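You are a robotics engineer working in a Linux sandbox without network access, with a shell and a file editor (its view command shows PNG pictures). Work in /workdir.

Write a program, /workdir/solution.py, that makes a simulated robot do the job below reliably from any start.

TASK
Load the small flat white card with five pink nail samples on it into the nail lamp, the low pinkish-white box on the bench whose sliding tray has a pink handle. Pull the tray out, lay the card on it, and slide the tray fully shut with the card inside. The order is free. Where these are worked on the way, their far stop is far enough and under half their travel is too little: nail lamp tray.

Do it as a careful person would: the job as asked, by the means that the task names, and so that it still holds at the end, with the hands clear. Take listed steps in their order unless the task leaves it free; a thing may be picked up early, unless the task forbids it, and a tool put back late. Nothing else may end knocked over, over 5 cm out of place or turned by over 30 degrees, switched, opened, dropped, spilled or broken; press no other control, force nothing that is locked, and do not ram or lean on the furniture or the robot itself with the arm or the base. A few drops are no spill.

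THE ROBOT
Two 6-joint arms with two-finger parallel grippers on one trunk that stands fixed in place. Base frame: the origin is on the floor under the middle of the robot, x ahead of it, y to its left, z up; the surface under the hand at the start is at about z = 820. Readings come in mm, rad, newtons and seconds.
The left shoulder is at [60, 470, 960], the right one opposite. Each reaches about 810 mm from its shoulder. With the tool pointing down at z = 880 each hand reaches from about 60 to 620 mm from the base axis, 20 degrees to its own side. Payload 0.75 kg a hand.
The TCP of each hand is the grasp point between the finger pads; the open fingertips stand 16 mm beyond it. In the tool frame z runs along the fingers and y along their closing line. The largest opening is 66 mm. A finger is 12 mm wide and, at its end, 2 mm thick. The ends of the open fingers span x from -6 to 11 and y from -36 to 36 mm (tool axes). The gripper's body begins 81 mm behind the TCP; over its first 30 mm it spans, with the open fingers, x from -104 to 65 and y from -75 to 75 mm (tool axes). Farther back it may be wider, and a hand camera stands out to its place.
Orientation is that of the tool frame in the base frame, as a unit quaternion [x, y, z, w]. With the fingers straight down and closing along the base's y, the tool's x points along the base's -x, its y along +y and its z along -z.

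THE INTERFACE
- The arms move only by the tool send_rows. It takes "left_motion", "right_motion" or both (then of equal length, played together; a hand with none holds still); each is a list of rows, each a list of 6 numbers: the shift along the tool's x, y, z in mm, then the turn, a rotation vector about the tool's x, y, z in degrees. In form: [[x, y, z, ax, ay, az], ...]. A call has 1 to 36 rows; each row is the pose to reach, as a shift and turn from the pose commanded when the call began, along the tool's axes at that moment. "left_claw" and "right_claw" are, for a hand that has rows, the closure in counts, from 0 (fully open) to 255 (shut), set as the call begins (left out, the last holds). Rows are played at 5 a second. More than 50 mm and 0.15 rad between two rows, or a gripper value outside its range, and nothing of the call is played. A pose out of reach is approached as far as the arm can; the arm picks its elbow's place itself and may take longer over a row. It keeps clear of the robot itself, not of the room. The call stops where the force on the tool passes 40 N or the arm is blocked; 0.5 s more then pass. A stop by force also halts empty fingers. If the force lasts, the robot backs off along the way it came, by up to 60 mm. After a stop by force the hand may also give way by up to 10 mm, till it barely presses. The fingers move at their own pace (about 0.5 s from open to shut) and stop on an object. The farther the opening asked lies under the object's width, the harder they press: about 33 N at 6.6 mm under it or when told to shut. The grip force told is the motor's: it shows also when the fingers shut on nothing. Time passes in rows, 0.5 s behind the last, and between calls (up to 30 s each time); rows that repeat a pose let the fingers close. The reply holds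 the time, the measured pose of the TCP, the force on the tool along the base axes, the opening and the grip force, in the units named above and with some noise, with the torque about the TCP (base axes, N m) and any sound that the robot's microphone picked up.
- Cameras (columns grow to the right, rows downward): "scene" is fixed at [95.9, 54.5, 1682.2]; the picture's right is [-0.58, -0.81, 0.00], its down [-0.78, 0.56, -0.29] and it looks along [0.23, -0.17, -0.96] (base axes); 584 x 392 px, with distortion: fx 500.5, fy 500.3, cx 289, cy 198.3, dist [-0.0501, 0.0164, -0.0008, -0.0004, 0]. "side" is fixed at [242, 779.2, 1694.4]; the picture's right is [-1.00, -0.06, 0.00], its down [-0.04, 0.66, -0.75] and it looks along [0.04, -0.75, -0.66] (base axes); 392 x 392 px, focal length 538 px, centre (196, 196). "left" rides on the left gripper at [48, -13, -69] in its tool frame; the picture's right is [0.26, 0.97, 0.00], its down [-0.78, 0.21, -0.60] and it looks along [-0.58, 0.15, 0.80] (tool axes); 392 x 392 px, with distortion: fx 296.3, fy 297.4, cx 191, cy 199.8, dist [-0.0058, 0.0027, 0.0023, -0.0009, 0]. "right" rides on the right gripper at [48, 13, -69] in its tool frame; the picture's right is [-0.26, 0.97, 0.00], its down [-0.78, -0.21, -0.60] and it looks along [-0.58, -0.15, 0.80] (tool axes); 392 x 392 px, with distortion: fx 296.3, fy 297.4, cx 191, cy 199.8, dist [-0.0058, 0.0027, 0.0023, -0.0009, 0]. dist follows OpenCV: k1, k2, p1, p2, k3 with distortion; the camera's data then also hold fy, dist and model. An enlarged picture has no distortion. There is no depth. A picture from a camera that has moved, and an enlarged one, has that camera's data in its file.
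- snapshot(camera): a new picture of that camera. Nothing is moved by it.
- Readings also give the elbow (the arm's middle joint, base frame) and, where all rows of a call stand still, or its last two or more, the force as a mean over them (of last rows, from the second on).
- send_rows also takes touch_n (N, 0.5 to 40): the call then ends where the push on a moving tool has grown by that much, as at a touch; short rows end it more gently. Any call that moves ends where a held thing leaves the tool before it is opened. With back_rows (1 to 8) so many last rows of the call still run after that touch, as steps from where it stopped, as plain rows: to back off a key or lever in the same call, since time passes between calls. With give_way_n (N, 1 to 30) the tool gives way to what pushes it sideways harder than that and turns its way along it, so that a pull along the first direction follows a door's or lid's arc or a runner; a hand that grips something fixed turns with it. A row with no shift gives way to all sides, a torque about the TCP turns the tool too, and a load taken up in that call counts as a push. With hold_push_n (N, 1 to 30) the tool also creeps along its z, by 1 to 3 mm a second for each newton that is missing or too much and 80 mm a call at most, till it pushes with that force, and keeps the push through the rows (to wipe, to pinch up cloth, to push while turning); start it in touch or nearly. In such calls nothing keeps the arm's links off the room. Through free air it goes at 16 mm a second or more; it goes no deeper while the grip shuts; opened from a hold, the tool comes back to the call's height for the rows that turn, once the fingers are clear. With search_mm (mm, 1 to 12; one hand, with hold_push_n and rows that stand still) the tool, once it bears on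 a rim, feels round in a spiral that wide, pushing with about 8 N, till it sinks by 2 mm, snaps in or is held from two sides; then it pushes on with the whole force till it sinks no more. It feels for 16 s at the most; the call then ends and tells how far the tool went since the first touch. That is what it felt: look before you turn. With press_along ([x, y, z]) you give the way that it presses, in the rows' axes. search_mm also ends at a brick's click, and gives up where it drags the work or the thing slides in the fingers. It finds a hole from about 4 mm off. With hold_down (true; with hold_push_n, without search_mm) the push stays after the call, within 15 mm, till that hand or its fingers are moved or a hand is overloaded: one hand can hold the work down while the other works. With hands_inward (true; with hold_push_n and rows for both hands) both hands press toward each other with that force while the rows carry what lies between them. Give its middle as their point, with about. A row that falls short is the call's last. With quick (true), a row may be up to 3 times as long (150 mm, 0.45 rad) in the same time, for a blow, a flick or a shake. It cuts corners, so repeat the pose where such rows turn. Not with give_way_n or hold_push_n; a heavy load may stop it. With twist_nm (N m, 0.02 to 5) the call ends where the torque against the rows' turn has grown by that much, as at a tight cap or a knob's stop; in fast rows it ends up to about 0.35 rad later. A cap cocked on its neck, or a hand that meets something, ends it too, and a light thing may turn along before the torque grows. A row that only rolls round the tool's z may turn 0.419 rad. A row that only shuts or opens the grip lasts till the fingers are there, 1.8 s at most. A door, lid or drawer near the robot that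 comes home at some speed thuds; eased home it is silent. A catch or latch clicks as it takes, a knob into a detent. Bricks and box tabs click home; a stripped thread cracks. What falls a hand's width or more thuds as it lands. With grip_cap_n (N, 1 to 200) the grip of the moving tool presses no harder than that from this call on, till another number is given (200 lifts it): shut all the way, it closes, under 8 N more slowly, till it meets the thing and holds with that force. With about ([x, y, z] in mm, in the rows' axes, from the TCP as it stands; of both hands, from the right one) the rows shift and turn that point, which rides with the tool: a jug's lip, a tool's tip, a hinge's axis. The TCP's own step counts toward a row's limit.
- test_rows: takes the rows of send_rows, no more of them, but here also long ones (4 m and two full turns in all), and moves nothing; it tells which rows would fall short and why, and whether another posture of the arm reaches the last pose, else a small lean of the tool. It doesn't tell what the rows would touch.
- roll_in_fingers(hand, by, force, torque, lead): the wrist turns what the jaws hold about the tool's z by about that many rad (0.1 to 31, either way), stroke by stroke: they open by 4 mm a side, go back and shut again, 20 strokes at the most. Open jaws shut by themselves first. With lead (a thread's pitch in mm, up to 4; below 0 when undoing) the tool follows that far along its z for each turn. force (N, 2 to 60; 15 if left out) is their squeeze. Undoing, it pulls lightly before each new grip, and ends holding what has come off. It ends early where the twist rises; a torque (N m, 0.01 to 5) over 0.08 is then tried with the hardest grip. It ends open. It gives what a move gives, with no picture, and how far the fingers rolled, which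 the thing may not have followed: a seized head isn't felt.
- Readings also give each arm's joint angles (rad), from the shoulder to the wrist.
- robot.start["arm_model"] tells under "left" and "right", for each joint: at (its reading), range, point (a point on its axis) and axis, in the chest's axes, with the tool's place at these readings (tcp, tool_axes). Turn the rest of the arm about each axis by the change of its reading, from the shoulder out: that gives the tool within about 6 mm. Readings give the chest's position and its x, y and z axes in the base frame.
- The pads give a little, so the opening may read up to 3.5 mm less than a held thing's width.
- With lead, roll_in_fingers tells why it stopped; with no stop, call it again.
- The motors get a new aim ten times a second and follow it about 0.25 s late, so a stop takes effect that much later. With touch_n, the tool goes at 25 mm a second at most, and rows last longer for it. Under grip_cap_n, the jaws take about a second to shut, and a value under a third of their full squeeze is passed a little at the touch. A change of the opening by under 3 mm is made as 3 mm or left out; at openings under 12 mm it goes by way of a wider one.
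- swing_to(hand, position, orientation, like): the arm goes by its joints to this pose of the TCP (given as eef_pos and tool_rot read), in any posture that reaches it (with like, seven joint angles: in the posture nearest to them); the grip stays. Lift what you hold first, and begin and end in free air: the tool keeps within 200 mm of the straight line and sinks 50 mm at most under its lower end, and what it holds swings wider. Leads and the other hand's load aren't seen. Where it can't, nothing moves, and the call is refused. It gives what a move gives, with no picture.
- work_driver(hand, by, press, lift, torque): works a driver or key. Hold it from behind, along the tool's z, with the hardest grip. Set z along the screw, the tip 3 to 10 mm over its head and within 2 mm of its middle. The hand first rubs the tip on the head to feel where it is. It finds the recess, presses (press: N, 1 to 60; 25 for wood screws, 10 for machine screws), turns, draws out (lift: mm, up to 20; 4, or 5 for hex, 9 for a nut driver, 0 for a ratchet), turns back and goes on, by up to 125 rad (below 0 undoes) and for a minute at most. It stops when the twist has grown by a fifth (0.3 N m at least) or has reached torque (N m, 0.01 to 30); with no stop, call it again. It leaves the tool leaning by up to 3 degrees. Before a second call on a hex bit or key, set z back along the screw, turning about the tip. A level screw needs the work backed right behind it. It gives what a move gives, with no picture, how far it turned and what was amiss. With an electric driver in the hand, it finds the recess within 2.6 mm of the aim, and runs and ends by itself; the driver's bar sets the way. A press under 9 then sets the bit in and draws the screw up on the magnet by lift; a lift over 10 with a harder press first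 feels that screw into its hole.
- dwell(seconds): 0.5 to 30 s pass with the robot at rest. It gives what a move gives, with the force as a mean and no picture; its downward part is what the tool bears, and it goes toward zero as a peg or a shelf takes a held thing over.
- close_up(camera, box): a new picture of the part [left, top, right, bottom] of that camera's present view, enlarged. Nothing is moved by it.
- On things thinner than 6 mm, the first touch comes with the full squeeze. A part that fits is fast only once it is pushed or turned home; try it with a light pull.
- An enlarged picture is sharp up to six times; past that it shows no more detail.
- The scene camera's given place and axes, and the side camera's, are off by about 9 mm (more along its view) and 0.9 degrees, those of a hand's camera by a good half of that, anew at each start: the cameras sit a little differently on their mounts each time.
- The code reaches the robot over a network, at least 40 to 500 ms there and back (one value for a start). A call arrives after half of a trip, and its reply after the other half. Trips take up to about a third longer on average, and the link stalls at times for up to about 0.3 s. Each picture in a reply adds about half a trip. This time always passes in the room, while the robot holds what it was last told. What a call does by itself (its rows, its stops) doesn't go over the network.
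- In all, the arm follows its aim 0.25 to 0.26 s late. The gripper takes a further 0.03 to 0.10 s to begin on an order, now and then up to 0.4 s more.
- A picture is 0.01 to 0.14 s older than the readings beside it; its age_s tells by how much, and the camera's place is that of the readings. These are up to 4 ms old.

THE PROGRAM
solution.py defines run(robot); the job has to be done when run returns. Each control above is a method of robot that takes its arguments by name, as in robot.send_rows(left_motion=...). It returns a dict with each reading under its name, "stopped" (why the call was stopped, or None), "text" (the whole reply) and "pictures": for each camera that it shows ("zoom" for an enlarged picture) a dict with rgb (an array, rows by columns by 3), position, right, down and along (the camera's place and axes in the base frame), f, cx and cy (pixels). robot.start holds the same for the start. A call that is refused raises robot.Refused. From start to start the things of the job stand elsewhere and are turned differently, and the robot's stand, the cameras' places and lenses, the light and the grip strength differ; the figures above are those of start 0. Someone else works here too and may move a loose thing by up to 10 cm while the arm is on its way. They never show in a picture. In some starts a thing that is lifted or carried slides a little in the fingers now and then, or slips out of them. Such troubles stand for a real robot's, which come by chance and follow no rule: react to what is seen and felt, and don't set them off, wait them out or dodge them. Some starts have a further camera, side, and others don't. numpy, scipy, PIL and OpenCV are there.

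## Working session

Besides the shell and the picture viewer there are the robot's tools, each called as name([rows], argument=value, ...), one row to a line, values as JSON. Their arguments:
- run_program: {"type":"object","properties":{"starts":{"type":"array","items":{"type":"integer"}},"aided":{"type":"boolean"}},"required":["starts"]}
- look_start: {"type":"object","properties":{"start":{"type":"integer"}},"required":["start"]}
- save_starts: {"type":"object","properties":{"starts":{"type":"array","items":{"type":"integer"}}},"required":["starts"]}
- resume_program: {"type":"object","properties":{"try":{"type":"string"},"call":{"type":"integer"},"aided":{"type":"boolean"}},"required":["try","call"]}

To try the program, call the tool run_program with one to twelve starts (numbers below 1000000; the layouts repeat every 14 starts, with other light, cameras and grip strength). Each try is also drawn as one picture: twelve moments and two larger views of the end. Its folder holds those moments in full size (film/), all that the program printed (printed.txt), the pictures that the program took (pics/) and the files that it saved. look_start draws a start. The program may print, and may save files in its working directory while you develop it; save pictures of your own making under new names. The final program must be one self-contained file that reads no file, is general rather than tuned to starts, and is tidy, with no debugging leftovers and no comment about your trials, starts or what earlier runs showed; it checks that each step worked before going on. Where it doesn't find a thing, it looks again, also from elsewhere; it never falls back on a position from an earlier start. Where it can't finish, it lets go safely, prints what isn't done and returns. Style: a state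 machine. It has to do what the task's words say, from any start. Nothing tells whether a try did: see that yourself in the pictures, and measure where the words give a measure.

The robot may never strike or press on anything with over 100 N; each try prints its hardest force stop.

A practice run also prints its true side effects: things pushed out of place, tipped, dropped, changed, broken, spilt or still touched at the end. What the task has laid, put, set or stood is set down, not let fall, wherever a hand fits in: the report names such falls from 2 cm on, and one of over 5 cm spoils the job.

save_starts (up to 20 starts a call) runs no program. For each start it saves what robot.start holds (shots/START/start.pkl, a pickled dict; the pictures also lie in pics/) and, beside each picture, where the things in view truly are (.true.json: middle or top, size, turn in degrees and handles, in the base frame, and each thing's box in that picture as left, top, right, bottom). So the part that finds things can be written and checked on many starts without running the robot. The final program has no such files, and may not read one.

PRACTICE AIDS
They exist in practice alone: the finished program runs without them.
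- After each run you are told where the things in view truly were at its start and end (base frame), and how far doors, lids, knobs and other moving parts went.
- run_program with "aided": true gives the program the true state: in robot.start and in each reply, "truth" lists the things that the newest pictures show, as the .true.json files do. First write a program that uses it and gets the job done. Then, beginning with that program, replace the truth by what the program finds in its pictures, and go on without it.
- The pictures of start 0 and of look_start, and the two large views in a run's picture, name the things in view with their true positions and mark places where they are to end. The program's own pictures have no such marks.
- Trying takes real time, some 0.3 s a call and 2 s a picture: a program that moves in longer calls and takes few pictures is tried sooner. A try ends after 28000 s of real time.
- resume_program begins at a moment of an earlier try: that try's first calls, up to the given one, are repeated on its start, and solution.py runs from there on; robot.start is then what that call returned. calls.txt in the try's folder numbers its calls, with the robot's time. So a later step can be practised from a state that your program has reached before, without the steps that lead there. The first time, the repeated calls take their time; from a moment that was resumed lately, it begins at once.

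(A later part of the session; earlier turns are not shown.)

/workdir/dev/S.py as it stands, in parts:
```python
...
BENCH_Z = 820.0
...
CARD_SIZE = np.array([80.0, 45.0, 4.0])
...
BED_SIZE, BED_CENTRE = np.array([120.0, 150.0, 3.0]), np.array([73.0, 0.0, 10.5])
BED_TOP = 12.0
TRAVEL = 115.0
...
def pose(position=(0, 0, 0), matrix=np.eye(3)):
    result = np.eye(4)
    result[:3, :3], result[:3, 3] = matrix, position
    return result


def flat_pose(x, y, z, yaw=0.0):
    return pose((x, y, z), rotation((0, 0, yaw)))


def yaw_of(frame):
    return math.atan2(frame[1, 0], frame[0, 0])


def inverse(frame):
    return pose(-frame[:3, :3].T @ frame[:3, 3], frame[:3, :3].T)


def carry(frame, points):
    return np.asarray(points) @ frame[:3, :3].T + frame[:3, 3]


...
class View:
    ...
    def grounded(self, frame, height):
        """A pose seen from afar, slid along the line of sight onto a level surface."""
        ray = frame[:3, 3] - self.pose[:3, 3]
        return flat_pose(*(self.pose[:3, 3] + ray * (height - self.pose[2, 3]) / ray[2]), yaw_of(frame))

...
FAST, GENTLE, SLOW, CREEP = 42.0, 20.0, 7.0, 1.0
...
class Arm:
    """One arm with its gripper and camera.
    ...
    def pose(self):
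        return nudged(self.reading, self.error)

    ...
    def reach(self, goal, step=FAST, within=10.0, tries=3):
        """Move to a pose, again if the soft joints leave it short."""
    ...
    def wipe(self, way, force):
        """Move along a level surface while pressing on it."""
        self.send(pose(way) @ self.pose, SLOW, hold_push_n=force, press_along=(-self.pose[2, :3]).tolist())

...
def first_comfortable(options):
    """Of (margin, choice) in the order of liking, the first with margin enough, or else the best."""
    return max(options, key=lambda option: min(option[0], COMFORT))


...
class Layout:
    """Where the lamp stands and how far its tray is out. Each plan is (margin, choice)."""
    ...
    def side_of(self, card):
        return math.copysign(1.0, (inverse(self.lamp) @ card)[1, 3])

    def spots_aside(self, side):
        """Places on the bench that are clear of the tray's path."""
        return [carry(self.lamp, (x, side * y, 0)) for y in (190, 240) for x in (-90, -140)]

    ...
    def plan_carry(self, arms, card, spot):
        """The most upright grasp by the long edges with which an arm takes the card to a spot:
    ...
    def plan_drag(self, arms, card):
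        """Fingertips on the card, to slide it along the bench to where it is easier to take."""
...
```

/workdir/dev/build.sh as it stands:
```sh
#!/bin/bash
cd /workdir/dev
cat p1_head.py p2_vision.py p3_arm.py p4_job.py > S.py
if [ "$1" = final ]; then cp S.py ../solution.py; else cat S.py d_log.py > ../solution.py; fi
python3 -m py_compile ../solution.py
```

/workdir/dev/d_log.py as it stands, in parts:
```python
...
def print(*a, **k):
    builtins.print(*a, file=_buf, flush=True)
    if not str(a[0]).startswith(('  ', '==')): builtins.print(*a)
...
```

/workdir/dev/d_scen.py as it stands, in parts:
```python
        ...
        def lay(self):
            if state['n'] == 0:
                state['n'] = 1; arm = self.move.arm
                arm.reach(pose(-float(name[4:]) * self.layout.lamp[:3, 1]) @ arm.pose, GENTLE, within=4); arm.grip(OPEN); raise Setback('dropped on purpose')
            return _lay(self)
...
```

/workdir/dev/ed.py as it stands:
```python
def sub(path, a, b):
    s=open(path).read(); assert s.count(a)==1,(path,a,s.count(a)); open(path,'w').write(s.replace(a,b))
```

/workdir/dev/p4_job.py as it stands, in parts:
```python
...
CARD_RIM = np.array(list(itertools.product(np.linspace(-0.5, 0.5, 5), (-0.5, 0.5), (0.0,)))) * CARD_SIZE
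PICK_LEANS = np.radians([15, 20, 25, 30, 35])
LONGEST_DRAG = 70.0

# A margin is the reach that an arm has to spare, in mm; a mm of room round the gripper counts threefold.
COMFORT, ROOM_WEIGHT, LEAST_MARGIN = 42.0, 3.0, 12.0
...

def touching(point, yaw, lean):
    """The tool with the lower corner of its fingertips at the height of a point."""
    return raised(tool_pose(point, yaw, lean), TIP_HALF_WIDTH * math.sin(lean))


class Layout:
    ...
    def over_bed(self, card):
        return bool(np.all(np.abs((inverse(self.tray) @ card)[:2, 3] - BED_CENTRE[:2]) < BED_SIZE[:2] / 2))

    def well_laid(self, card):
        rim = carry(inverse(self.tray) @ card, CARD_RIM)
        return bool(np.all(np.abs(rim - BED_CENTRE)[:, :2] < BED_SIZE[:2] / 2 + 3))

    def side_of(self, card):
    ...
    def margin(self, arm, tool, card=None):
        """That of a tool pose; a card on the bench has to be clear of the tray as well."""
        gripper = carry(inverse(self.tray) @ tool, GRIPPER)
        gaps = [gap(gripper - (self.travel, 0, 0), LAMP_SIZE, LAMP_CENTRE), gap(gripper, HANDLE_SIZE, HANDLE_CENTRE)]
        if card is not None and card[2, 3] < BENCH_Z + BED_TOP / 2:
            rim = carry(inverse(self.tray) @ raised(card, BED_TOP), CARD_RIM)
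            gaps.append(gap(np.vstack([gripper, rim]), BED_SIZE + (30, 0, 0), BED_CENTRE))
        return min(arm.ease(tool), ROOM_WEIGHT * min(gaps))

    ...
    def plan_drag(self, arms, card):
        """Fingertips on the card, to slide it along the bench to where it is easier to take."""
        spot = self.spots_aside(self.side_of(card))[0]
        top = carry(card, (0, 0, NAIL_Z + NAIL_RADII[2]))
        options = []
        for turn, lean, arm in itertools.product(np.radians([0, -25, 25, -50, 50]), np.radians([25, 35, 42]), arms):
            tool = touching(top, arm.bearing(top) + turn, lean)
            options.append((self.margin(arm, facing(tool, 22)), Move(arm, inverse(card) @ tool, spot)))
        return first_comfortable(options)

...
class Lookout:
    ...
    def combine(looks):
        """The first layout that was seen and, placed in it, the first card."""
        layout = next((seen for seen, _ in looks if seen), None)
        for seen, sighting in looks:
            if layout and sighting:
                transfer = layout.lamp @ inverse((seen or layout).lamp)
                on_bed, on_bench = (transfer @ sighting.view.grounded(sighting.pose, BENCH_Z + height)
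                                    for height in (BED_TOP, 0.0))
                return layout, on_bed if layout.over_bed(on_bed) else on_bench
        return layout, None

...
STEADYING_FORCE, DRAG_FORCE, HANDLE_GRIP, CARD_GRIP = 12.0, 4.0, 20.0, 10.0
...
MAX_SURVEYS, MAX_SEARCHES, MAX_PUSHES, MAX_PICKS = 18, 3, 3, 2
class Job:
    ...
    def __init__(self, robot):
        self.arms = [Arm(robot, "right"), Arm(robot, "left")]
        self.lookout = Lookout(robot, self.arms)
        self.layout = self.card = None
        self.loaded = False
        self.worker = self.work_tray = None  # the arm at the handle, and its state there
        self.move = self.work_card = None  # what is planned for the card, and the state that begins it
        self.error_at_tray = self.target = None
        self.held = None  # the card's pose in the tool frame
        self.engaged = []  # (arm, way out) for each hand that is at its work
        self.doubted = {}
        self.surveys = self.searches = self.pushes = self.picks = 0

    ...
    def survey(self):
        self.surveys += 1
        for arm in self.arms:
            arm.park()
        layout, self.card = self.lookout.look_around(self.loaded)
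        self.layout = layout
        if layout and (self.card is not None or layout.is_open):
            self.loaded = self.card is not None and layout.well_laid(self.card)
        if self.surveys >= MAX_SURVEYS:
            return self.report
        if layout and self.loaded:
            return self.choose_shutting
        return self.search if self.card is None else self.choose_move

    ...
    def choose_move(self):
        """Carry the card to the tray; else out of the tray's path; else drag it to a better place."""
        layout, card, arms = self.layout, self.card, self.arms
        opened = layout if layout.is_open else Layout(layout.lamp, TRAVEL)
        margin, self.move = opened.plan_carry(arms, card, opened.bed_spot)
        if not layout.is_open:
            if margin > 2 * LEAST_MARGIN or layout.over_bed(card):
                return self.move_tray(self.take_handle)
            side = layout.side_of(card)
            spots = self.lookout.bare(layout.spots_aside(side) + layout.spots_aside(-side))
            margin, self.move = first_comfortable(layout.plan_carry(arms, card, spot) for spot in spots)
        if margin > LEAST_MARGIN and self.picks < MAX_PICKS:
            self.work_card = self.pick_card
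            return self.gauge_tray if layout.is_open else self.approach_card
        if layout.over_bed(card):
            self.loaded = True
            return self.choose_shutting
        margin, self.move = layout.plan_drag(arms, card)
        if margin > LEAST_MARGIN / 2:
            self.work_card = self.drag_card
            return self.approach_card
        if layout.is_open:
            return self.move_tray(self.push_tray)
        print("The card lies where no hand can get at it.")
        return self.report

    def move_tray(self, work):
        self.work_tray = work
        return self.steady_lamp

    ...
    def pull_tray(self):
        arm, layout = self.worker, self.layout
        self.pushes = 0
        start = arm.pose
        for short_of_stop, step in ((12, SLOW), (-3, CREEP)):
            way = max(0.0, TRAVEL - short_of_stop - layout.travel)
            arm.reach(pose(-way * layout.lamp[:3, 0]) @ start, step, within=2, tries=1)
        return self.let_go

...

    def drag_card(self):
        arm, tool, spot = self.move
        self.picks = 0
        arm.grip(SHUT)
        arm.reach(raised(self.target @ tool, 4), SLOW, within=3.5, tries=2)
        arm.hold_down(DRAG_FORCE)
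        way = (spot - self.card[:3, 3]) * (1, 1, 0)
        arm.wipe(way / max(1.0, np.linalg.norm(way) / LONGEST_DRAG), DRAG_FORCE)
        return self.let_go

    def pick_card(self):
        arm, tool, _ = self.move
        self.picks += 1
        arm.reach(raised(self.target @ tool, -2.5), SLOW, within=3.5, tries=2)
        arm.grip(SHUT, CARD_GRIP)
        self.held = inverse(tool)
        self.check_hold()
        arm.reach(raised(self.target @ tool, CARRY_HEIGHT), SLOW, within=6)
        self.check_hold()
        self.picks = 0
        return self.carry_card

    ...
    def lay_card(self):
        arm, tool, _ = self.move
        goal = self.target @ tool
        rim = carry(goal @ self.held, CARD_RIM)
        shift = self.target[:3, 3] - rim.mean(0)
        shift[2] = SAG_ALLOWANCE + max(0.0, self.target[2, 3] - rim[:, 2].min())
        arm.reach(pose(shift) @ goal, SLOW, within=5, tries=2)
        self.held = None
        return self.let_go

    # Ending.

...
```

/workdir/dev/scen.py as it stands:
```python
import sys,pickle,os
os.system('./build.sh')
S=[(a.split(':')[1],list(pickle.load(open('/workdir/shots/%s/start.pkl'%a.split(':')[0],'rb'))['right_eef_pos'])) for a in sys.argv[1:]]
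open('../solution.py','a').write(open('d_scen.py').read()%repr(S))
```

```bash
cd /workdir; grep -v '^   fit' runs/014_start0/log.txt | grep -A12 '== drag_card' | cut -c1-190; cat dev/t8.py
```

```text
== drag_card lamp [568.0, 51.0, 864.0] -90.0 tilt 0 | tray 115.0 | card [312.0, -202.0, 823.0] 63.0 tilt 0
   grip l (255,) 0.0 24.7
   send l tip [ 325.4 -193.3  833.3] len 20 left [ 2.  -0.4  0.2] [-0.1 -0.1  0.2] F [-12.1, 27.4, 1.5] w 0.0 t 113.6  
   hold l moved [ 1.7 -2.3 -4.3] tip [ 325.2 -195.6  829.1] [7.8, -19.6, 8.6] None
   send l tip [ 378.8 -150.6  829.1] len 70 left [-0.9  4.3 -0.4] [ 1.9  0.9 -0.2] F [11.6, -17.8, 8.7] w 0.0 t 121.4  
== let_go lamp [568.0, 51.0, 864.0] -90.0 tilt 0 | tray 115.0 | card [333.0, -185.0, 823.0] 63.0 tilt 0
   send l tip [ 380.  -155.4  854.9] len 25 left [ 1.7 -5.  24.4] [-2.3 -0.9 -0.1] F [-0.7, 2.7, -2.5] w 0.0 t 123.2  
   send l tip [ 380.  -155.4  854.9] len 25 left [ 2.  -2.5 17.9] [-1.5 -0.9  0.3] F [-2.0, 2.9, -9.5] w 0.0 t 125.0  
   send l tip [ 380.  -155.4  854.9] len 18 left [-1.4  0.1 -1.7] [ 0.3  0.2 -0.1] F [8.4, -14.4, -5.9] w 0.0 t 126.4  
   send l tip [ 369.1 -125.4  941. ] len 90 left [ 1.3 -0.2  0.9] [-0.  -0.  -0.3] F [11.8, -21.1, -2.2] w 0.0 t 128.4  
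   send l tip [ 128.3  336.7 1064.9] len 523 left [-3.8 -4.8  0.4] [0.5 0.1 0.1] F [3.8, -8.5, 6.4] w 0.0 t 131.9  
   send l tip [ 203.9  511.6 1064.9] len 188 left [ 6.1 -0.1  0. ] [ 0.2 -0.1  0.1] F [-6.7, -4.2, -7.5] w 0.0 t 135.3  
   grip l (0,) 65.7 0.2
from S import *
import pickle,json,glob,time
np.set_printoptions(precision=2, suppress=True, linewidth=200)
class Rb: pass
for n in list(range(12))+[26,27]:
    r=Rb(); r.start=pickle.load(open(f'/workdir/shots/{n}/start.pkl','rb'))
    th={}
    for f in glob.glob(f'/workdir/shots/{n}/pics/*.true.json'):
        d=json.load(open(f)); d=d['things'] if isinstance(d,dict) else d
        for t in d: th[t['name']]=t
    arms=[Arm(r,'right'),Arm(r,'left')]
    c=th['nail lamp']['centre']; lay=Layout(flat_pose(c[0]-88,c[1],820),TRAVEL); cd=th['nail sample card']
    card=flat_pose(*cd['centre'][:2],820,math.radians(cd['yaw']))
    t=time.time(); m,mv=lay.plan_carry(arms,card,lay.bed_spot); t=time.time()-t
    v=View(r.start['pictures']['scene'])
    lean=lambda T: round(math.degrees(math.acos(-T[2,2])))
    print(n,'carry %.0f'%m,mv.arm.side,lean(mv.tool),'%.1fs'%t,'steady',[(round(lay.plan_steadying(a)[0]),lean(lay.plan_steadying(a)[1])) for a in arms],'pull',[(round(lay.plan_pull(a)[0]),lean(lay.plan_pull(a)[1])) for a in arms],'clutter',np.array([v.clutter(p,65) for p in lay.spots_aside(-1)+lay.spots_aside(1)]))
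print([round(a.ease(a.upright(-math.radians(b)*a.outward,320,190))) for a in arms for b in(45,15)],arms[0].limits.T)
```

View /workdir/runs/014_start7/film.png

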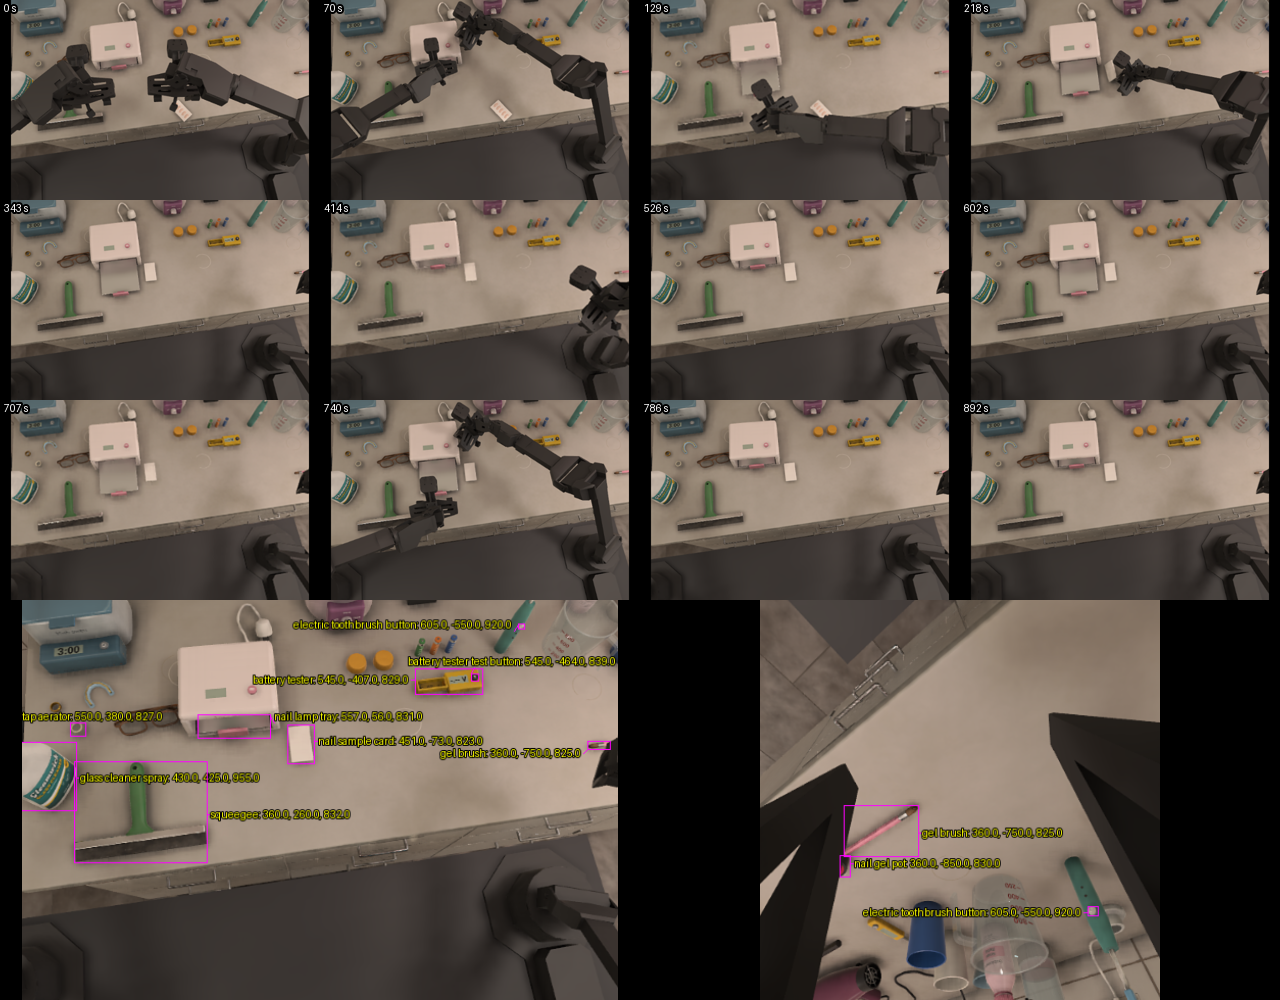

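```bash
cd /workdir/dev; ./build.sh; cat > t10.py <<'EOF'
from S import *
import pickle,json,glob,time
np.set_printoptions(precision=0, suppress=True, linewidth=200)
class Rb: pass
rng=np.random.default_rng(0)
from collections import Counter
C=Counter()
for n in list(range(12))+[26,27]:
    r=Rb(); r.start=pickle.load(open(f'/workdir/shots/{n}/start.pkl','rb'))
    th={}
    for f in glob.glob(f'/workdir/shots/{n}/pics/*.true.json'):
        d=json.load(open(f)); d=d['things'] if isinstance(d,dict) else d
        for t in d: th[t['name']]=t
    arms=[Arm(r,'right'),Arm(r,'left')]
    c=th['nail lamp']['centre']; lay=Layout(flat_pose(c[0]-88,c[1],820),TRAVEL); shut=Layout(lay.lamp,0); cd=th['nail sample card']
    print(n,'lamp',c[:2],'card',cd['centre'][:2],cd['yaw'],'margin %.0f'%lay.plan_carry(arms,flat_pose(*cd['centre'][:2],820,math.radians(cd['yaw'])),lay.bed_spot)[0],end=' | ')
    for k in range(10):
        a=rng.uniform(0,6.28); d=rng.uniform(30,100)
        card=flat_pose(cd['centre'][0]+d*math.cos(a),cd['centre'][1]+d*math.sin(a),820,rng.uniform(0,3.14))
        m,mv=lay.plan_carry(arms,card,lay.bed_spot)
        if m>12: C['direct '+mv.arm.side]+=1; continue
        s=shut.side_of(card)
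        m2,mv=first_comfortable(shut.plan_carry(arms,card,p) for p in shut.spots_aside(s))
        if m2>12: C['relay']+=1; print('relay',card[:2,3],end=' '); continue
        m3,mv=shut.plan_drag(arms,card); C['drag' if m3>6 else 'none']+=1; print('drag',card[:2,3],round(math.degrees(yaw_of(card))),round(m),round(m2),round(m3),end=' ')
    print()
print(C)
EOF
time python3 t10.py
```

```text
0 lamp [570.0, 50.0] card [312.0, -202.0] 63.0 margin 33 | 
1 lamp [570.0, 100.0] card [425.0, -180.0] -127.0 margin 29 | 
2 lamp [620.0, 0.0] card [390.0, -181.0] 175.0 margin 45 | relay [420. -90.] 
3 lamp [570.0, 0.0] card [386.0, -213.0] -135.0 margin 48 | 
4 lamp [570.0, 50.0] card [374.0, -283.0] -59.0 margin 48 | 
5 lamp [570.0, 50.0] card [354.0, -266.0] -68.0 margin 47 | 
6 lamp [570.0, 50.0] card [458.0, -227.0] -62.0 margin 48 | 
7 lamp [570.0, 50.0] card [271.0, -170.0] -146.0 margin 40 | 
8 lamp [570.0, 50.0] card [391.0, -3.0] 179.0 margin 0 | drag [431.  86.] 144 0 11 81 relay [420. -52.] drag [476.  -6.] 87 0 0 43 relay [353.  74.] relay [353.  42.] relay [435.  35.] 
9 lamp [570.0, 50.0] card [452.0, -133.0] -138.0 margin 47 | 
10 lamp [570.0, 50.0] card [409.0, -92.0] -35.0 margin 47 | relay [384. -58.] drag [465. -34.] 50 0 0 58 drag [442.  -8.] 102 0 0 55 
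11 lamp [620.0, 50.0] card [421.0, -39.0] 44.0 margin 0 | relay [462. -54.] relay [462. -33.] relay [463. -18.] relay [462.  19.] relay [455.   0.] relay [465. -71.] 
26 lamp [570.0, 50.0] card [441.0, -218.0] 92.0 margin 48 | 
27 lamp [620.0, 0.0] card [538.0, -304.0] -117.0 margin 45 | 
Counter({'direct right': 120, 'relay': 12, 'drag': 4, 'direct left': 4})
real	0m31.108s
user	0m31.107s
sys	0m0.096s
```

```bash
cd /workdir/dev; cat ed.py; cat > e6.py <<'EOF'
from ed import sub
P='p4_job.py'
sub(P,'''PICK_LEANS = np.radians([15, 20, 25, 30, 35])
LONGEST_DRAG = 70.0
''','''PICK_LEANS = np.radians([15, 20, 25, 30, 35])
''')
sub(P,'''def touching(point, yaw, lean):''','''def on_bench(card):
    return card[2, 3] < BENCH_Z + BED_TOP / 2


def touching(point, yaw, lean):''')
sub(P,'''    def well_laid(self, card):
        rim = carry(inverse(self.tray) @ card, CARD_RIM)
        return bool(np.all(np.abs(rim - BED_CENTRE)[:, :2] < BED_SIZE[:2] / 2 + 3))
''','''    def rim_over_bed(self, card):
        rim = carry(inverse(self.tray) @ card, CARD_RIM)
        return np.all(np.abs(rim - BED_CENTRE)[:, :2] < BED_SIZE[:2] / 2 + 3, axis=1)
''')
sub(P,'''        if card is not None and card[2, 3] < BENCH_Z + BED_TOP / 2:''','''        if card is not None and on_bench(card):''')
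sub(P,'''        spot = self.spots_aside(self.side_of(card))[0]
''','''        spot = self.spots_aside(self.side_of(card))[1]
''')
sub(P,'''                on_bed, on_bench = (transfer @ sighting.view.grounded(sighting.pose, BENCH_Z + height)
                                    for height in (BED_TOP, 0.0))
                return layout, on_bed if layout.over_bed(on_bed) else on_bench''','''                high, low = (transfer @ sighting.view.grounded(sighting.pose, BENCH_Z + height)
                             for height in (BED_TOP, 0.0))
                return layout, high if layout.over_bed(high) else low''')
sub(P,'''        self.loaded = False
''','''        self.loaded = False
        self.carried = False  # since the tray was pulled out
        self.least_margin = LEAST_MARGIN
''')
sub(P,'''            self.loaded = self.card is not None and layout.well_laid(self.card)
''','''            self.loaded = self.card is not None and layout.rim_over_bed(self.card).all()
''')
sub(P,'''        layout, card, arms = self.layout, self.card, self.arms
        opened =''','''        layout, card, arms = self.layout, self.card, self.arms
        if self.carried and layout.is_open and layout.rim_over_bed(card).any():
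            card[2, 3] = BENCH_Z + BED_TOP  # it leans on the tray's edge and does not lie under it
        opened =''')
sub(P,'''            if margin > 2 * LEAST_MARGIN or layout.over_bed(card):''','''            if margin > 2 * self.least_margin or layout.over_bed(card):''')
sub(P,'''        if margin > LEAST_MARGIN and self.picks < MAX_PICKS:''','''        if margin > self.least_margin and self.picks < MAX_PICKS:''')
sub(P,'''        margin, self.move = layout.plan_drag(arms, card)
        if margin > LEAST_MARGIN / 2:
            self.work_card = self.drag_card
            return self.approach_card
        if layout.is_open:
            return self.move_tray(self.push_tray)
''','''        if layout.is_open and on_bench(card) and margin <= self.least_margin:
            return self.move_tray(self.push_tray)
        margin, self.move = layout.plan_drag(arms, card)
        if margin > 0:
            self.work_card = self.drag_card
            return self.approach_card
''')
sub(P,'''        self.pushes = 0
        start = arm.pose''','''        self.pushes, self.carried = 0, False
        start = arm.pose''')
sub(P,'''    def drag_card(self):
        arm, tool, spot = self.move''','''    def drag_card(self):
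        """The stroke is so short that slipping fingertips stay on the card; at its edge they could flip it."""
        arm, tool, spot = self.move''')
sub(P,'''        arm.wipe(way / max(1.0, np.linalg.norm(way) / LONGEST_DRAG), DRAG_FORCE)''',
'''        arm.wipe(way / max(1.0, *np.abs(2 * way @ self.card[:3, :3] / CARD_SIZE)), DRAG_FORCE)''')
sub(P,'''        self.picks += 1
''','''        self.picks, self.carried = self.picks + 1, True
''')
sub(P,'''        arm.reach(pose(shift) @ goal, SLOW, within=5, tries=2)
        self.held = None
''','''        arm.reach(pose(shift) @ goal, SLOW, within=5, tries=2)
        self.held = None
        if on_bench(self.target):
            self.least_margin /= 2  # the card is not moved about for ever in search of more
''')
EOF
python3 e6.py; python3 scen.py 7:edge72 3:edge85 11:left 8:under 1:blindlamp 10:edge60; grep -n well_laid *.py | head
```

```text
def sub(path, a, b):
    s=open(path).read(); assert s.count(a)==1,(path,a,s.count(a)); open(path,'w').write(s.replace(a,b))
e6.py:12:sub(P,'''    def well_laid(self, card):
e6.py:33:sub(P,'''            self.loaded = self.card is not None and layout.well_laid(self.card)
```

run_program(starts=[7,3,11,8,1,10], aided=true)

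```text
start 7: the program ran to its end; ended at 399 s after 246 calls; force stops 0; side effects: none; picture: runs/015_start7/film.png
truly, at the start (base frame, mm): nail lamp tray middle [551.0, 50.0, 831.0], slid to 0.0 (shut 0.0, open 115.0); nail sample card middle [271.0, -170.0, 823.0], turned -146.0 degrees; squeegee middle [360.0, 260.0, 832.0], turned 90.0 degrees; nail lamp start button middle [535.0, 0.0, 909.0], slid to -0.0 (shut 0.0, open 2.0); nail lamp middle [570.0, 50.0, 864.0], turned -90.0 degrees; folded glasses middle [550.0, 230.0, 841.0], turned -82.0 degrees; glass cleaner spray middle [430.0, 425.0, 955.0], turned -30.0 degrees
truly, at the end (base frame, mm): nail lamp tray middle [558.0, 49.0, 831.0], slid to 0.0 (shut 0.0, open 115.0); nail sample card middle [559.0, 41.0, 835.0], turned -149.0 degrees; nail lamp bed top [562.0, 49.0, 832.0], turned -88.0 degrees; glass cleaner spray trigger middle [398.0, 443.0, 1045.0], turned to -0.0 degrees (shut 0.0, open 20.0); glass cleaner spray middle [430.0, 425.0, 955.0], turned -30.0 degrees; squeegee middle [360.0, 260.0, 832.0], turned 90.0 degrees; gel brush middle [360.0, -750.0, 825.0], turned 90.0 degrees; battery tester test button middle [545.0, -464.0, 839.0], slid to -0.0 (shut 0.0, open 2.0); electric toothbrush button middle [605.0, -550.0, 920.0], slid to -0.0 (shut 0.0, open 2.0); battery tester middle [545.0, -407.0, 829.0], turned -90.0 degrees; nail gel pot middle [360.0, -850.0, 830.0], turned 90.0 degrees; tap aerator middle [550.0, 380.0, 827.0], turned -90.0 degrees
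truly, parts that move: nail lamp tray slides from 0 (shut) to 115 (open) mm: 0 at the start, 0 to 115 on the way, 0 at the end; nail lamp start button slides from 0 (shut) to 2 (open) mm: -0 at the start, -0 to -0 on the way, -0 at the end; battery tester test button slides from 0 (shut) to 2 (open) mm: -0 at the start, -0 to -0 on the way, -0 at the end; electric toothbrush button slides from 0 (shut) to 2 (open) mm: -0 at the start, -0 to -0 on the way, -0 at the end; glass cleaner spray trigger turns from 0 (shut) to 20 (open) degrees: -0 at the start, -0 to -0 on the way, -0 at the end; wax warmer dial turns from 0 (shut) to 160 (open) degrees: 0 at the start, 0 to 0 on the way, 0 at the end; wax warmer lid turns from 0 (shut) to 100 (open) degrees: -0 at the start, -0 to -0 on the way, -0 at the end; dental drawer slides from 0 (shut) to 495 (open) mm: 0 at the start, 0 to 0 on the way, 0 at the end
scenario edge72
approach_card: the right hand's camera does not see the card
lay_card: dropped on purpose
Done: the card is in the lamp and the tray is shut.

start 3: the program ran to its end; ended at 345 s after 216 calls; force stops 0; side effects: none; picture: runs/015_start3/film.png
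truly, at the start (base frame, mm): nail lamp tray middle [551.0, 0.0, 831.0], slid to 0.0 (shut 0.0, open 115.0); nail sample card middle [386.0, -213.0, 823.0], turned -135.0 degrees; nail lamp start button middle [535.0, -50.0, 909.0], slid to -0.0 (shut 0.0, open 2.0); glass cleaner spray trigger middle [398.0, 393.0, 1045.0], turned to -0.0 degrees (shut 0.0, open 20.0); battery tester minus spring middle [545.0, -395.0, 829.0], slid to -0.0 (shut 0.0, open 3.0); glass cleaner spray middle [430.0, 375.0, 955.0], turned -30.0 degrees; wax tablet middle [620.0, -270.0, 829.0], turned -90.0 degrees; wax tablet middle [620.0, -330.0, 829.0], turned -90.0 degrees; battery tester middle [545.0, -457.0, 829.0], turned -90.0 degrees; rechargeable battery middle [630.0, -410.0, 845.0], turned -90.0 degrees; nail lamp middle [570.0, 0.0, 864.0], turned -90.0 degrees; wax warmer dial middle [703.0, -260.0, 860.0], turned to 0.0 degrees (shut 0.0, open 160.0); rechargeable battery middle [630.0, -445.0, 845.0], turned -90.0 degrees; rechargeable battery middle [630.0, -480.0, 845.0], turned -90.0 degrees; gold ring middle [610.0, 380.0, 823.0], turned -90.0 degrees; dental drawer middle [514.0, -300.0, 656.0], slid to 0.0 (shut 0.0, open 495.0)
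truly, at the end (base frame, mm): nail lamp tray middle [553.0, -7.0, 831.0], slid to 0.0 (shut 0.0, open 115.0); nail sample card middle [556.0, -16.0, 835.0], turned -152.0 degrees; nail lamp bed top [557.0, -7.0, 832.0], turned -90.0 degrees; glass cleaner spray trigger middle [398.0, 393.0, 1045.0], turned to -0.0 degrees (shut 0.0, open 20.0); glass cleaner spray middle [430.0, 375.0, 955.0], turned -30.0 degrees; squeegee middle [360.0, 210.0, 832.0], turned 90.0 degrees; battery tester test button middle [545.0, -514.0, 839.0], slid to -0.0 (shut 0.0, open 2.0); gel brush middle [360.0, -800.0, 825.0], turned 90.0 degrees; battery tester middle [545.0, -457.0, 829.0], turned -90.0 degrees; electric toothbrush button middle [605.0, -600.0, 920.0], slid to -0.0 (shut 0.0, open 2.0)
truly, parts that move: nail lamp tray slides from 0 (shut) to 115 (open) mm: 0 at the start, 0 to 115 on the way, 0 at the end; nail lamp start button slides from 0 (shut) to 2 (open) mm: -0 at the start, -0 to -0 on the way, -0 at the end; glass cleaner spray trigger turns from 0 (shut) to 20 (open) degrees: -0 at the start, -0 to -0 on the way, -0 at the end; battery tester minus spring slides from 0 (shut) to 3 (open) mm: -0 at the start, -0 to -0 on the way, -0 at the end; wax warmer dial turns from 0 (shut) to 160 (open) degrees: 0 at the start, 0 to 0 on the way, 0 at the end; dental drawer slides from 0 (shut) to 495 (open) mm: 0 at the start, 0 to 0 on the way, 0 at the end; battery tester test button slides from 0 (shut) to 2 (open) mm: -0 at the start, -0 to -0 on the way, -0 at the end; wax warmer lid turns from 0 (shut) to 100 (open) degrees: -0 at the start, -0 to -0 on the way, -0 at the end
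scenario edge85
lay_card: dropped on purpose
Done: the card is in the lamp and the tray is shut.

start 11: the program ran to its end; ended at 375 s after 302 calls; force stops 0; side effects: none; picture: runs/015_start11/film.png
truly, at the start (base frame, mm): nail lamp tray middle [601.0, 50.0, 831.0], slid to 0.0 (shut 0.0, open 115.0); nail sample card middle [421.0, -39.0, 823.0], turned 44.0 degrees; nail lamp bed top [605.0, 50.0, 832.0], turned -90.0 degrees; squeegee middle [410.0, 260.0, 832.0], turned 90.0 degrees; nail lamp start button middle [585.0, 0.0, 909.0], slid to -0.0 (shut 0.0, open 2.0); nail lamp middle [620.0, 50.0, 864.0], turned -90.0 degrees; glass cleaner spray trigger middle [448.0, 443.0, 1045.0], turned to -0.0 degrees (shut 0.0, open 20.0); wax tablet middle [670.0, -220.0, 829.0], turned -90.0 degrees; glass cleaner spray middle [480.0, 425.0, 955.0], turned -30.0 degrees; folded glasses middle [600.0, 230.0, 841.0], turned -82.0 degrees; wax tablet middle [670.0, -280.0, 829.0], turned -90.0 degrees
truly, at the end (base frame, mm): nail lamp tray middle [601.0, 50.0, 831.0], slid to 0.0 (shut 0.0, open 115.0); nail sample card middle [393.0, -211.0, 823.0], turned 36.0 degrees; nail lamp bed top [605.0, 50.0, 832.0], turned -90.0 degrees; glass cleaner spray trigger middle [448.0, 443.0, 1045.0], turned to -0.0 degrees (shut 0.0, open 20.0); glass cleaner spray middle [480.0, 425.0, 955.0], turned -30.0 degrees; squeegee middle [410.0, 260.0, 832.0], turned 90.0 degrees; gel brush middle [410.0, -750.0, 825.0], turned 90.0 degrees
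truly, parts that move: nail lamp tray slides from 0 (shut) to 115 (open) mm: 0 at the start, 0 to 0 on the way, 0 at the end; nail lamp start button slides from 0 (shut) to 2 (open) mm: -0 at the start, -0 to -0 on the way, -0 at the end; glass cleaner spray trigger turns from 0 (shut) to 20 (open) degrees: -0 at the start, -0 to -0 on the way, -0 at the end; dental drawer slides from 0 (shut) to 495 (open) mm: 0 at the start, 0 to 0 on the way, 0 at the end; wax warmer dial turns from 0 (shut) to 160 (open) degrees: 0 at the start, 0 to 0 on the way, 0 at the end; nails drawer slides from 0 (shut) to 495 (open) mm: 0 at the start, 0 to 0 on the way, 0 at the end; battery tester test button slides from 0 (shut) to 2 (open) mm: -0 at the start, -0 to -0 on the way, -0 at the end
scenario left
Not done: the card is not on the tray.

start 8: the program ran to its end; ended at 543 s after 353 calls; force stops 0; side effects: none; picture: runs/015_start8/film.png
truly, at the start (base frame, mm): nail lamp tray middle [551.0, 50.0, 831.0], slid to 0.0 (shut 0.0, open 115.0); nail sample card middle [391.0, -3.0, 823.0], turned 179.0 degrees; squeegee middle [360.0, 260.0, 832.0], turned 90.0 degrees; nail lamp start button middle [535.0, 0.0, 909.0], slid to -0.0 (shut 0.0, open 2.0); glass cleaner spray trigger middle [398.0, 443.0, 1045.0], turned to -0.0 degrees (shut 0.0, open 20.0); glass cleaner spray middle [430.0, 425.0, 955.0], turned -30.0 degrees; folded glasses middle [550.0, 230.0, 841.0], turned -82.0 degrees; nail lamp middle [570.0, 50.0, 864.0], turned -90.0 degrees; wax tablet middle [620.0, -220.0, 829.0], turned -90.0 degrees; wax tablet middle [620.0, -280.0, 829.0], turned -90.0 degrees; tap aerator middle [550.0, 380.0, 827.0], turned -90.0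 degrees; wax warmer dial middle [703.0, -210.0, 860.0], turned to 0.0 degrees (shut 0.0, open 160.0); battery tester middle [545.0, -407.0, 829.0], turned -90.0 degrees; rechargeable battery middle [630.0, -360.0, 845.0], turned -90.0 degrees; mouth guard middle [634.0, 343.0, 826.0], turned -60.0 degrees
truly, at the end (base frame, mm): nail lamp tray middle [547.0, 39.0, 831.0], slid to 0.0 (shut 0.0, open 115.0); nail sample card middle [550.0, 29.0, 835.0], turned -152.0 degrees; nail lamp bed top [551.0, 38.0, 832.0], turned -98.0 degrees; glass cleaner spray trigger middle [398.0, 443.0, 1045.0], turned to -0.0 degrees (shut 0.0, open 20.0); glass cleaner spray middle [430.0, 425.0, 955.0], turned -30.0 degrees; gel brush middle [360.0, -750.0, 825.0], turned 90.0 degrees; squeegee middle [360.0, 260.0, 832.0], turned 90.0 degrees; battery tester test button middle [545.0, -464.0, 839.0], slid to -0.0 (shut 0.0, open 2.0); electric toothbrush button middle [605.0, -550.0, 920.0], slid to -0.0 (shut 0.0, open 2.0); battery tester middle [545.0, -407.0, 829.0], turned -90.0 degrees
truly, parts that move: nail lamp tray slides from 0 (shut) to 115 (open) mm: 0 at the start, 0 to 115 on the way, 0 at the end; nail lamp start button slides from 0 (shut) to 2 (open) mm: -0 at the start, -0 to -0 on the way, -0 at the end; glass cleaner spray trigger turns from 0 (shut) to 20 (open) degrees: -0 at the start, -0 to -0 on the way, -0 at the end; wax warmer dial turns from 0 (shut) to 160 (open) degrees: 0 at the start, 0 to 0 on the way, 0 at the end; battery tester test button slides from 0 (shut) to 2 (open) mm: -0 at the start, -0 to -0 on the way, -0 at the end; wax warmer lid turns from 0 (shut) to 100 (open) degrees: -0 at the start, -0 to -0 on the way, -0 at the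 end; ultrasonic cleaner start button slides from 0 (shut) to 2 (open) mm: -0 at the start, -0 to -0 on the way, -0 at the end; battery tester minus spring slides from 0 (shut) to 3 (open) mm: -0 at the start, -0 to -0 on the way, -0 at the end
scenario under
Done: the card is in the lamp and the tray is shut.

start 1: the program ran to its end; ended at 684 s after 365 calls; force stops 0; side effects: none; picture: runs/015_start1/film.png
truly, at the start (base frame, mm): nail lamp tray middle [551.0, 100.0, 831.0], slid to 0.0 (shut 0.0, open 115.0); nail sample card middle [425.0, -180.0, 823.0], turned -127.0 degrees; glass cleaner spray trigger middle [398.0, 493.0, 1045.0], turned to -0.0 degrees (shut 0.0, open 20.0); nail lamp start button middle [535.0, 50.0, 909.0], slid to -0.0 (shut 0.0, open 2.0); glass cleaner spray middle [430.0, 475.0, 955.0], turned -30.0 degrees; wax tablet middle [620.0, -170.0, 829.0], turned -90.0 degrees; nail lamp middle [570.0, 100.0, 864.0], turned -90.0 degrees; wax tablet middle [620.0, -230.0, 829.0], turned -90.0 degrees; battery tester middle [545.0, -357.0, 829.0], turned -90.0 degrees; rechargeable battery middle [630.0, -310.0, 845.0], turned -90.0 degrees; wax warmer dial middle [703.0, -160.0, 860.0], turned to 0.0 degrees (shut 0.0, open 160.0); dental drawer middle [513.0, -200.0, 656.0], slid to 0.0 (shut 0.0, open 495.0); battery tester test button middle [545.0, -414.0, 839.0], slid to -0.0 (shut 0.0, open 2.0); rechargeable battery middle [630.0, -345.0, 845.0], turned -90.0 degrees; rechargeable battery middle [630.0, -380.0, 845.0], turned -90.0 degrees; nail lamp plug middle [728.0, 22.0, 836.0], turned 100.0 degrees
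truly, at the end (base frame, mm): nail lamp tray middle [560.0, 103.0, 831.0], slid to 0.0 (shut 0.0, open 115.0); nail sample card middle [562.0, 90.0, 835.0], turned -112.0 degrees; nail lamp bed top [564.0, 103.0, 832.0], turned -92.0 degrees; glass cleaner spray trigger middle [398.0, 493.0, 1045.0], turned to -0.0 degrees (shut 0.0, open 20.0); glass cleaner spray middle [430.0, 475.0, 955.0], turned -30.0 degrees; squeegee middle [360.0, 310.0, 832.0], turned 90.0 degrees; gel brush middle [360.0, -700.0, 825.0], turned 90.0 degrees; nail gel pot middle [360.0, -800.0, 830.0], turned 90.0 degrees; battery tester test button middle [545.0, -414.0, 839.0], slid to -0.0 (shut 0.0, open 2.0); electric toothbrush button middle [605.0, -500.0, 920.0], slid to -0.0 (shut 0.0, open 2.0); tap aerator middle [550.0, 430.0, 827.0], turned -90.0 degrees; battery tester middle [545.0, -357.0, 829.0], turned -90.0 degrees
truly, parts that move: nail lamp tray slides from 0 (shut) to 115 (open) mm: 0 at the start, 0 to 115 on the way, 0 at the end; glass cleaner spray trigger turns from 0 (shut) to 20 (open) degrees: -0 at the start, -0 to -0 on the way, -0 at the end; nail lamp start button slides from 0 (shut) to 2 (open) mm: -0 at the start, -0 to -0 on the way, -0 at the end; wax warmer dial turns from 0 (shut) to 160 (open) degrees: 0 at the start, 0 to 0 on the way, 0 at the end; dental drawer slides from 0 (shut) to 495 (open) mm: 0 at the start, 0 to 0 on the way, 0 at the end; battery tester test button slides from 0 (shut) to 2 (open) mm: -0 at the start, -0 to -0 on the way, -0 at the end; battery tester minus spring slides from 0 (shut) to 3 (open) mm: -0 at the start, -0 to -0 on the way, -0 at the end; wax warmer lid turns from 0 (shut) to 100 (open) degrees: -0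 at the start, -0 to -0 on the way, -0 at the end
scenario blindlamp
carry_card: the lamp is no longer seen in its place
push_tray: the card is no longer seen in its place
Done: the card is in the lamp and the tray is shut.

start 10: the program ran to its end; ended at 397 s after 231 calls; force stops 0; side effects: none; picture: runs/015_start10/film.png
truly, at the start (base frame, mm): nail lamp tray middle [551.0, 50.0, 831.0], slid to 0.0 (shut 0.0, open 115.0); nail sample card middle [409.0, -92.0, 823.0], turned -35.0 degrees; nail lamp start button middle [535.0, 0.0, 909.0], slid to -0.0 (shut 0.0, open 2.0); squeegee middle [360.0, 260.0, 832.0], turned 90.0 degrees; glass cleaner spray trigger middle [398.0, 443.0, 1045.0], turned to -0.0 degrees (shut 0.0, open 20.0); nail lamp middle [570.0, 50.0, 864.0], turned -90.0 degrees; glass cleaner spray middle [430.0, 425.0, 955.0], turned -30.0 degrees; folded glasses middle [550.0, 230.0, 841.0], turned -82.0 degrees; wax tablet middle [620.0, -220.0, 829.0], turned -90.0 degrees; wax tablet middle [620.0, -280.0, 829.0], turned -90.0 degrees; tap aerator middle [550.0, 380.0, 827.0], turned -90.0 degrees; wax warmer dial middle [703.0, -210.0, 860.0], turned to 0.0 degrees (shut 0.0, open 160.0); rechargeable battery middle [630.0, -360.0, 845.0], turned -90.0 degrees; nail lamp plug middle [728.0, -28.0, 836.0], turned 100.0 degrees; battery tester middle [545.0, -407.0, 829.0], turned -90.0 degrees; mouth guard middle [634.0, 343.0, 826.0], turned -60.0 degrees
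truly, at the end (base frame, mm): nail lamp tray middle [550.0, 44.0, 831.0], slid to 0.0 (shut 0.0, open 115.0); nail sample card middle [552.0, 34.0, 835.0], turned 28.0 degrees; nail lamp bed top [554.0, 44.0, 832.0], turned -93.0 degrees; glass cleaner spray trigger middle [398.0, 443.0, 1045.0], turned to -0.0 degrees (shut 0.0, open 20.0); glass cleaner spray middle [430.0, 425.0, 955.0], turned -30.0 degrees; squeegee middle [360.0, 260.0, 832.0], turned 90.0 degrees; gel brush middle [360.0, -750.0, 825.0], turned 90.0 degrees; battery tester test button middle [545.0, -464.0, 839.0], slid to -0.0 (shut 0.0, open 2.0); battery tester middle [545.0, -407.0, 829.0], turned -90.0 degrees; electric toothbrush button middle [605.0, -550.0, 920.0], slid to -0.0 (shut 0.0, open 2.0); tap aerator middle [550.0, 380.0, 827.0], turned -90.0 degrees
truly, parts that move: nail lamp tray slides from 0 (shut) to 115 (open) mm: 0 at the start, 0 to 115 on the way, 0 at the end; nail lamp start button slides from 0 (shut) to 2 (open) mm: -0 at the start, -0 to -0 on the way, -0 at the end; glass cleaner spray trigger turns from 0 (shut) to 20 (open) degrees: -0 at the start, -0 to -0 on the way, -0 at the end; wax warmer dial turns from 0 (shut) to 160 (open) degrees: 0 at the start, 0 to 0 on the way, 0 at the end; battery tester test button slides from 0 (shut) to 2 (open) mm: -0 at the start, -0 to -0 on the way, -0 at the end; wax warmer lid turns from 0 (shut) to 100 (open) degrees: -0 at the start, -0 to -0 on the way, -0 at the end; ultrasonic cleaner start button slides from 0 (shut) to 2 (open) mm: -0 at the start, -0 to -0 on the way, -0 at the end; electric toothbrush button slides from 0 (shut) to 2 (open) mm: -0 at the start, -0 to -0 on the way, -0 at the end
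scenario edge60
approach_card: the right hand's camera does not see the card
lay_card: dropped on purpose
Done: the card is in the lamp and the tray is shut.
```

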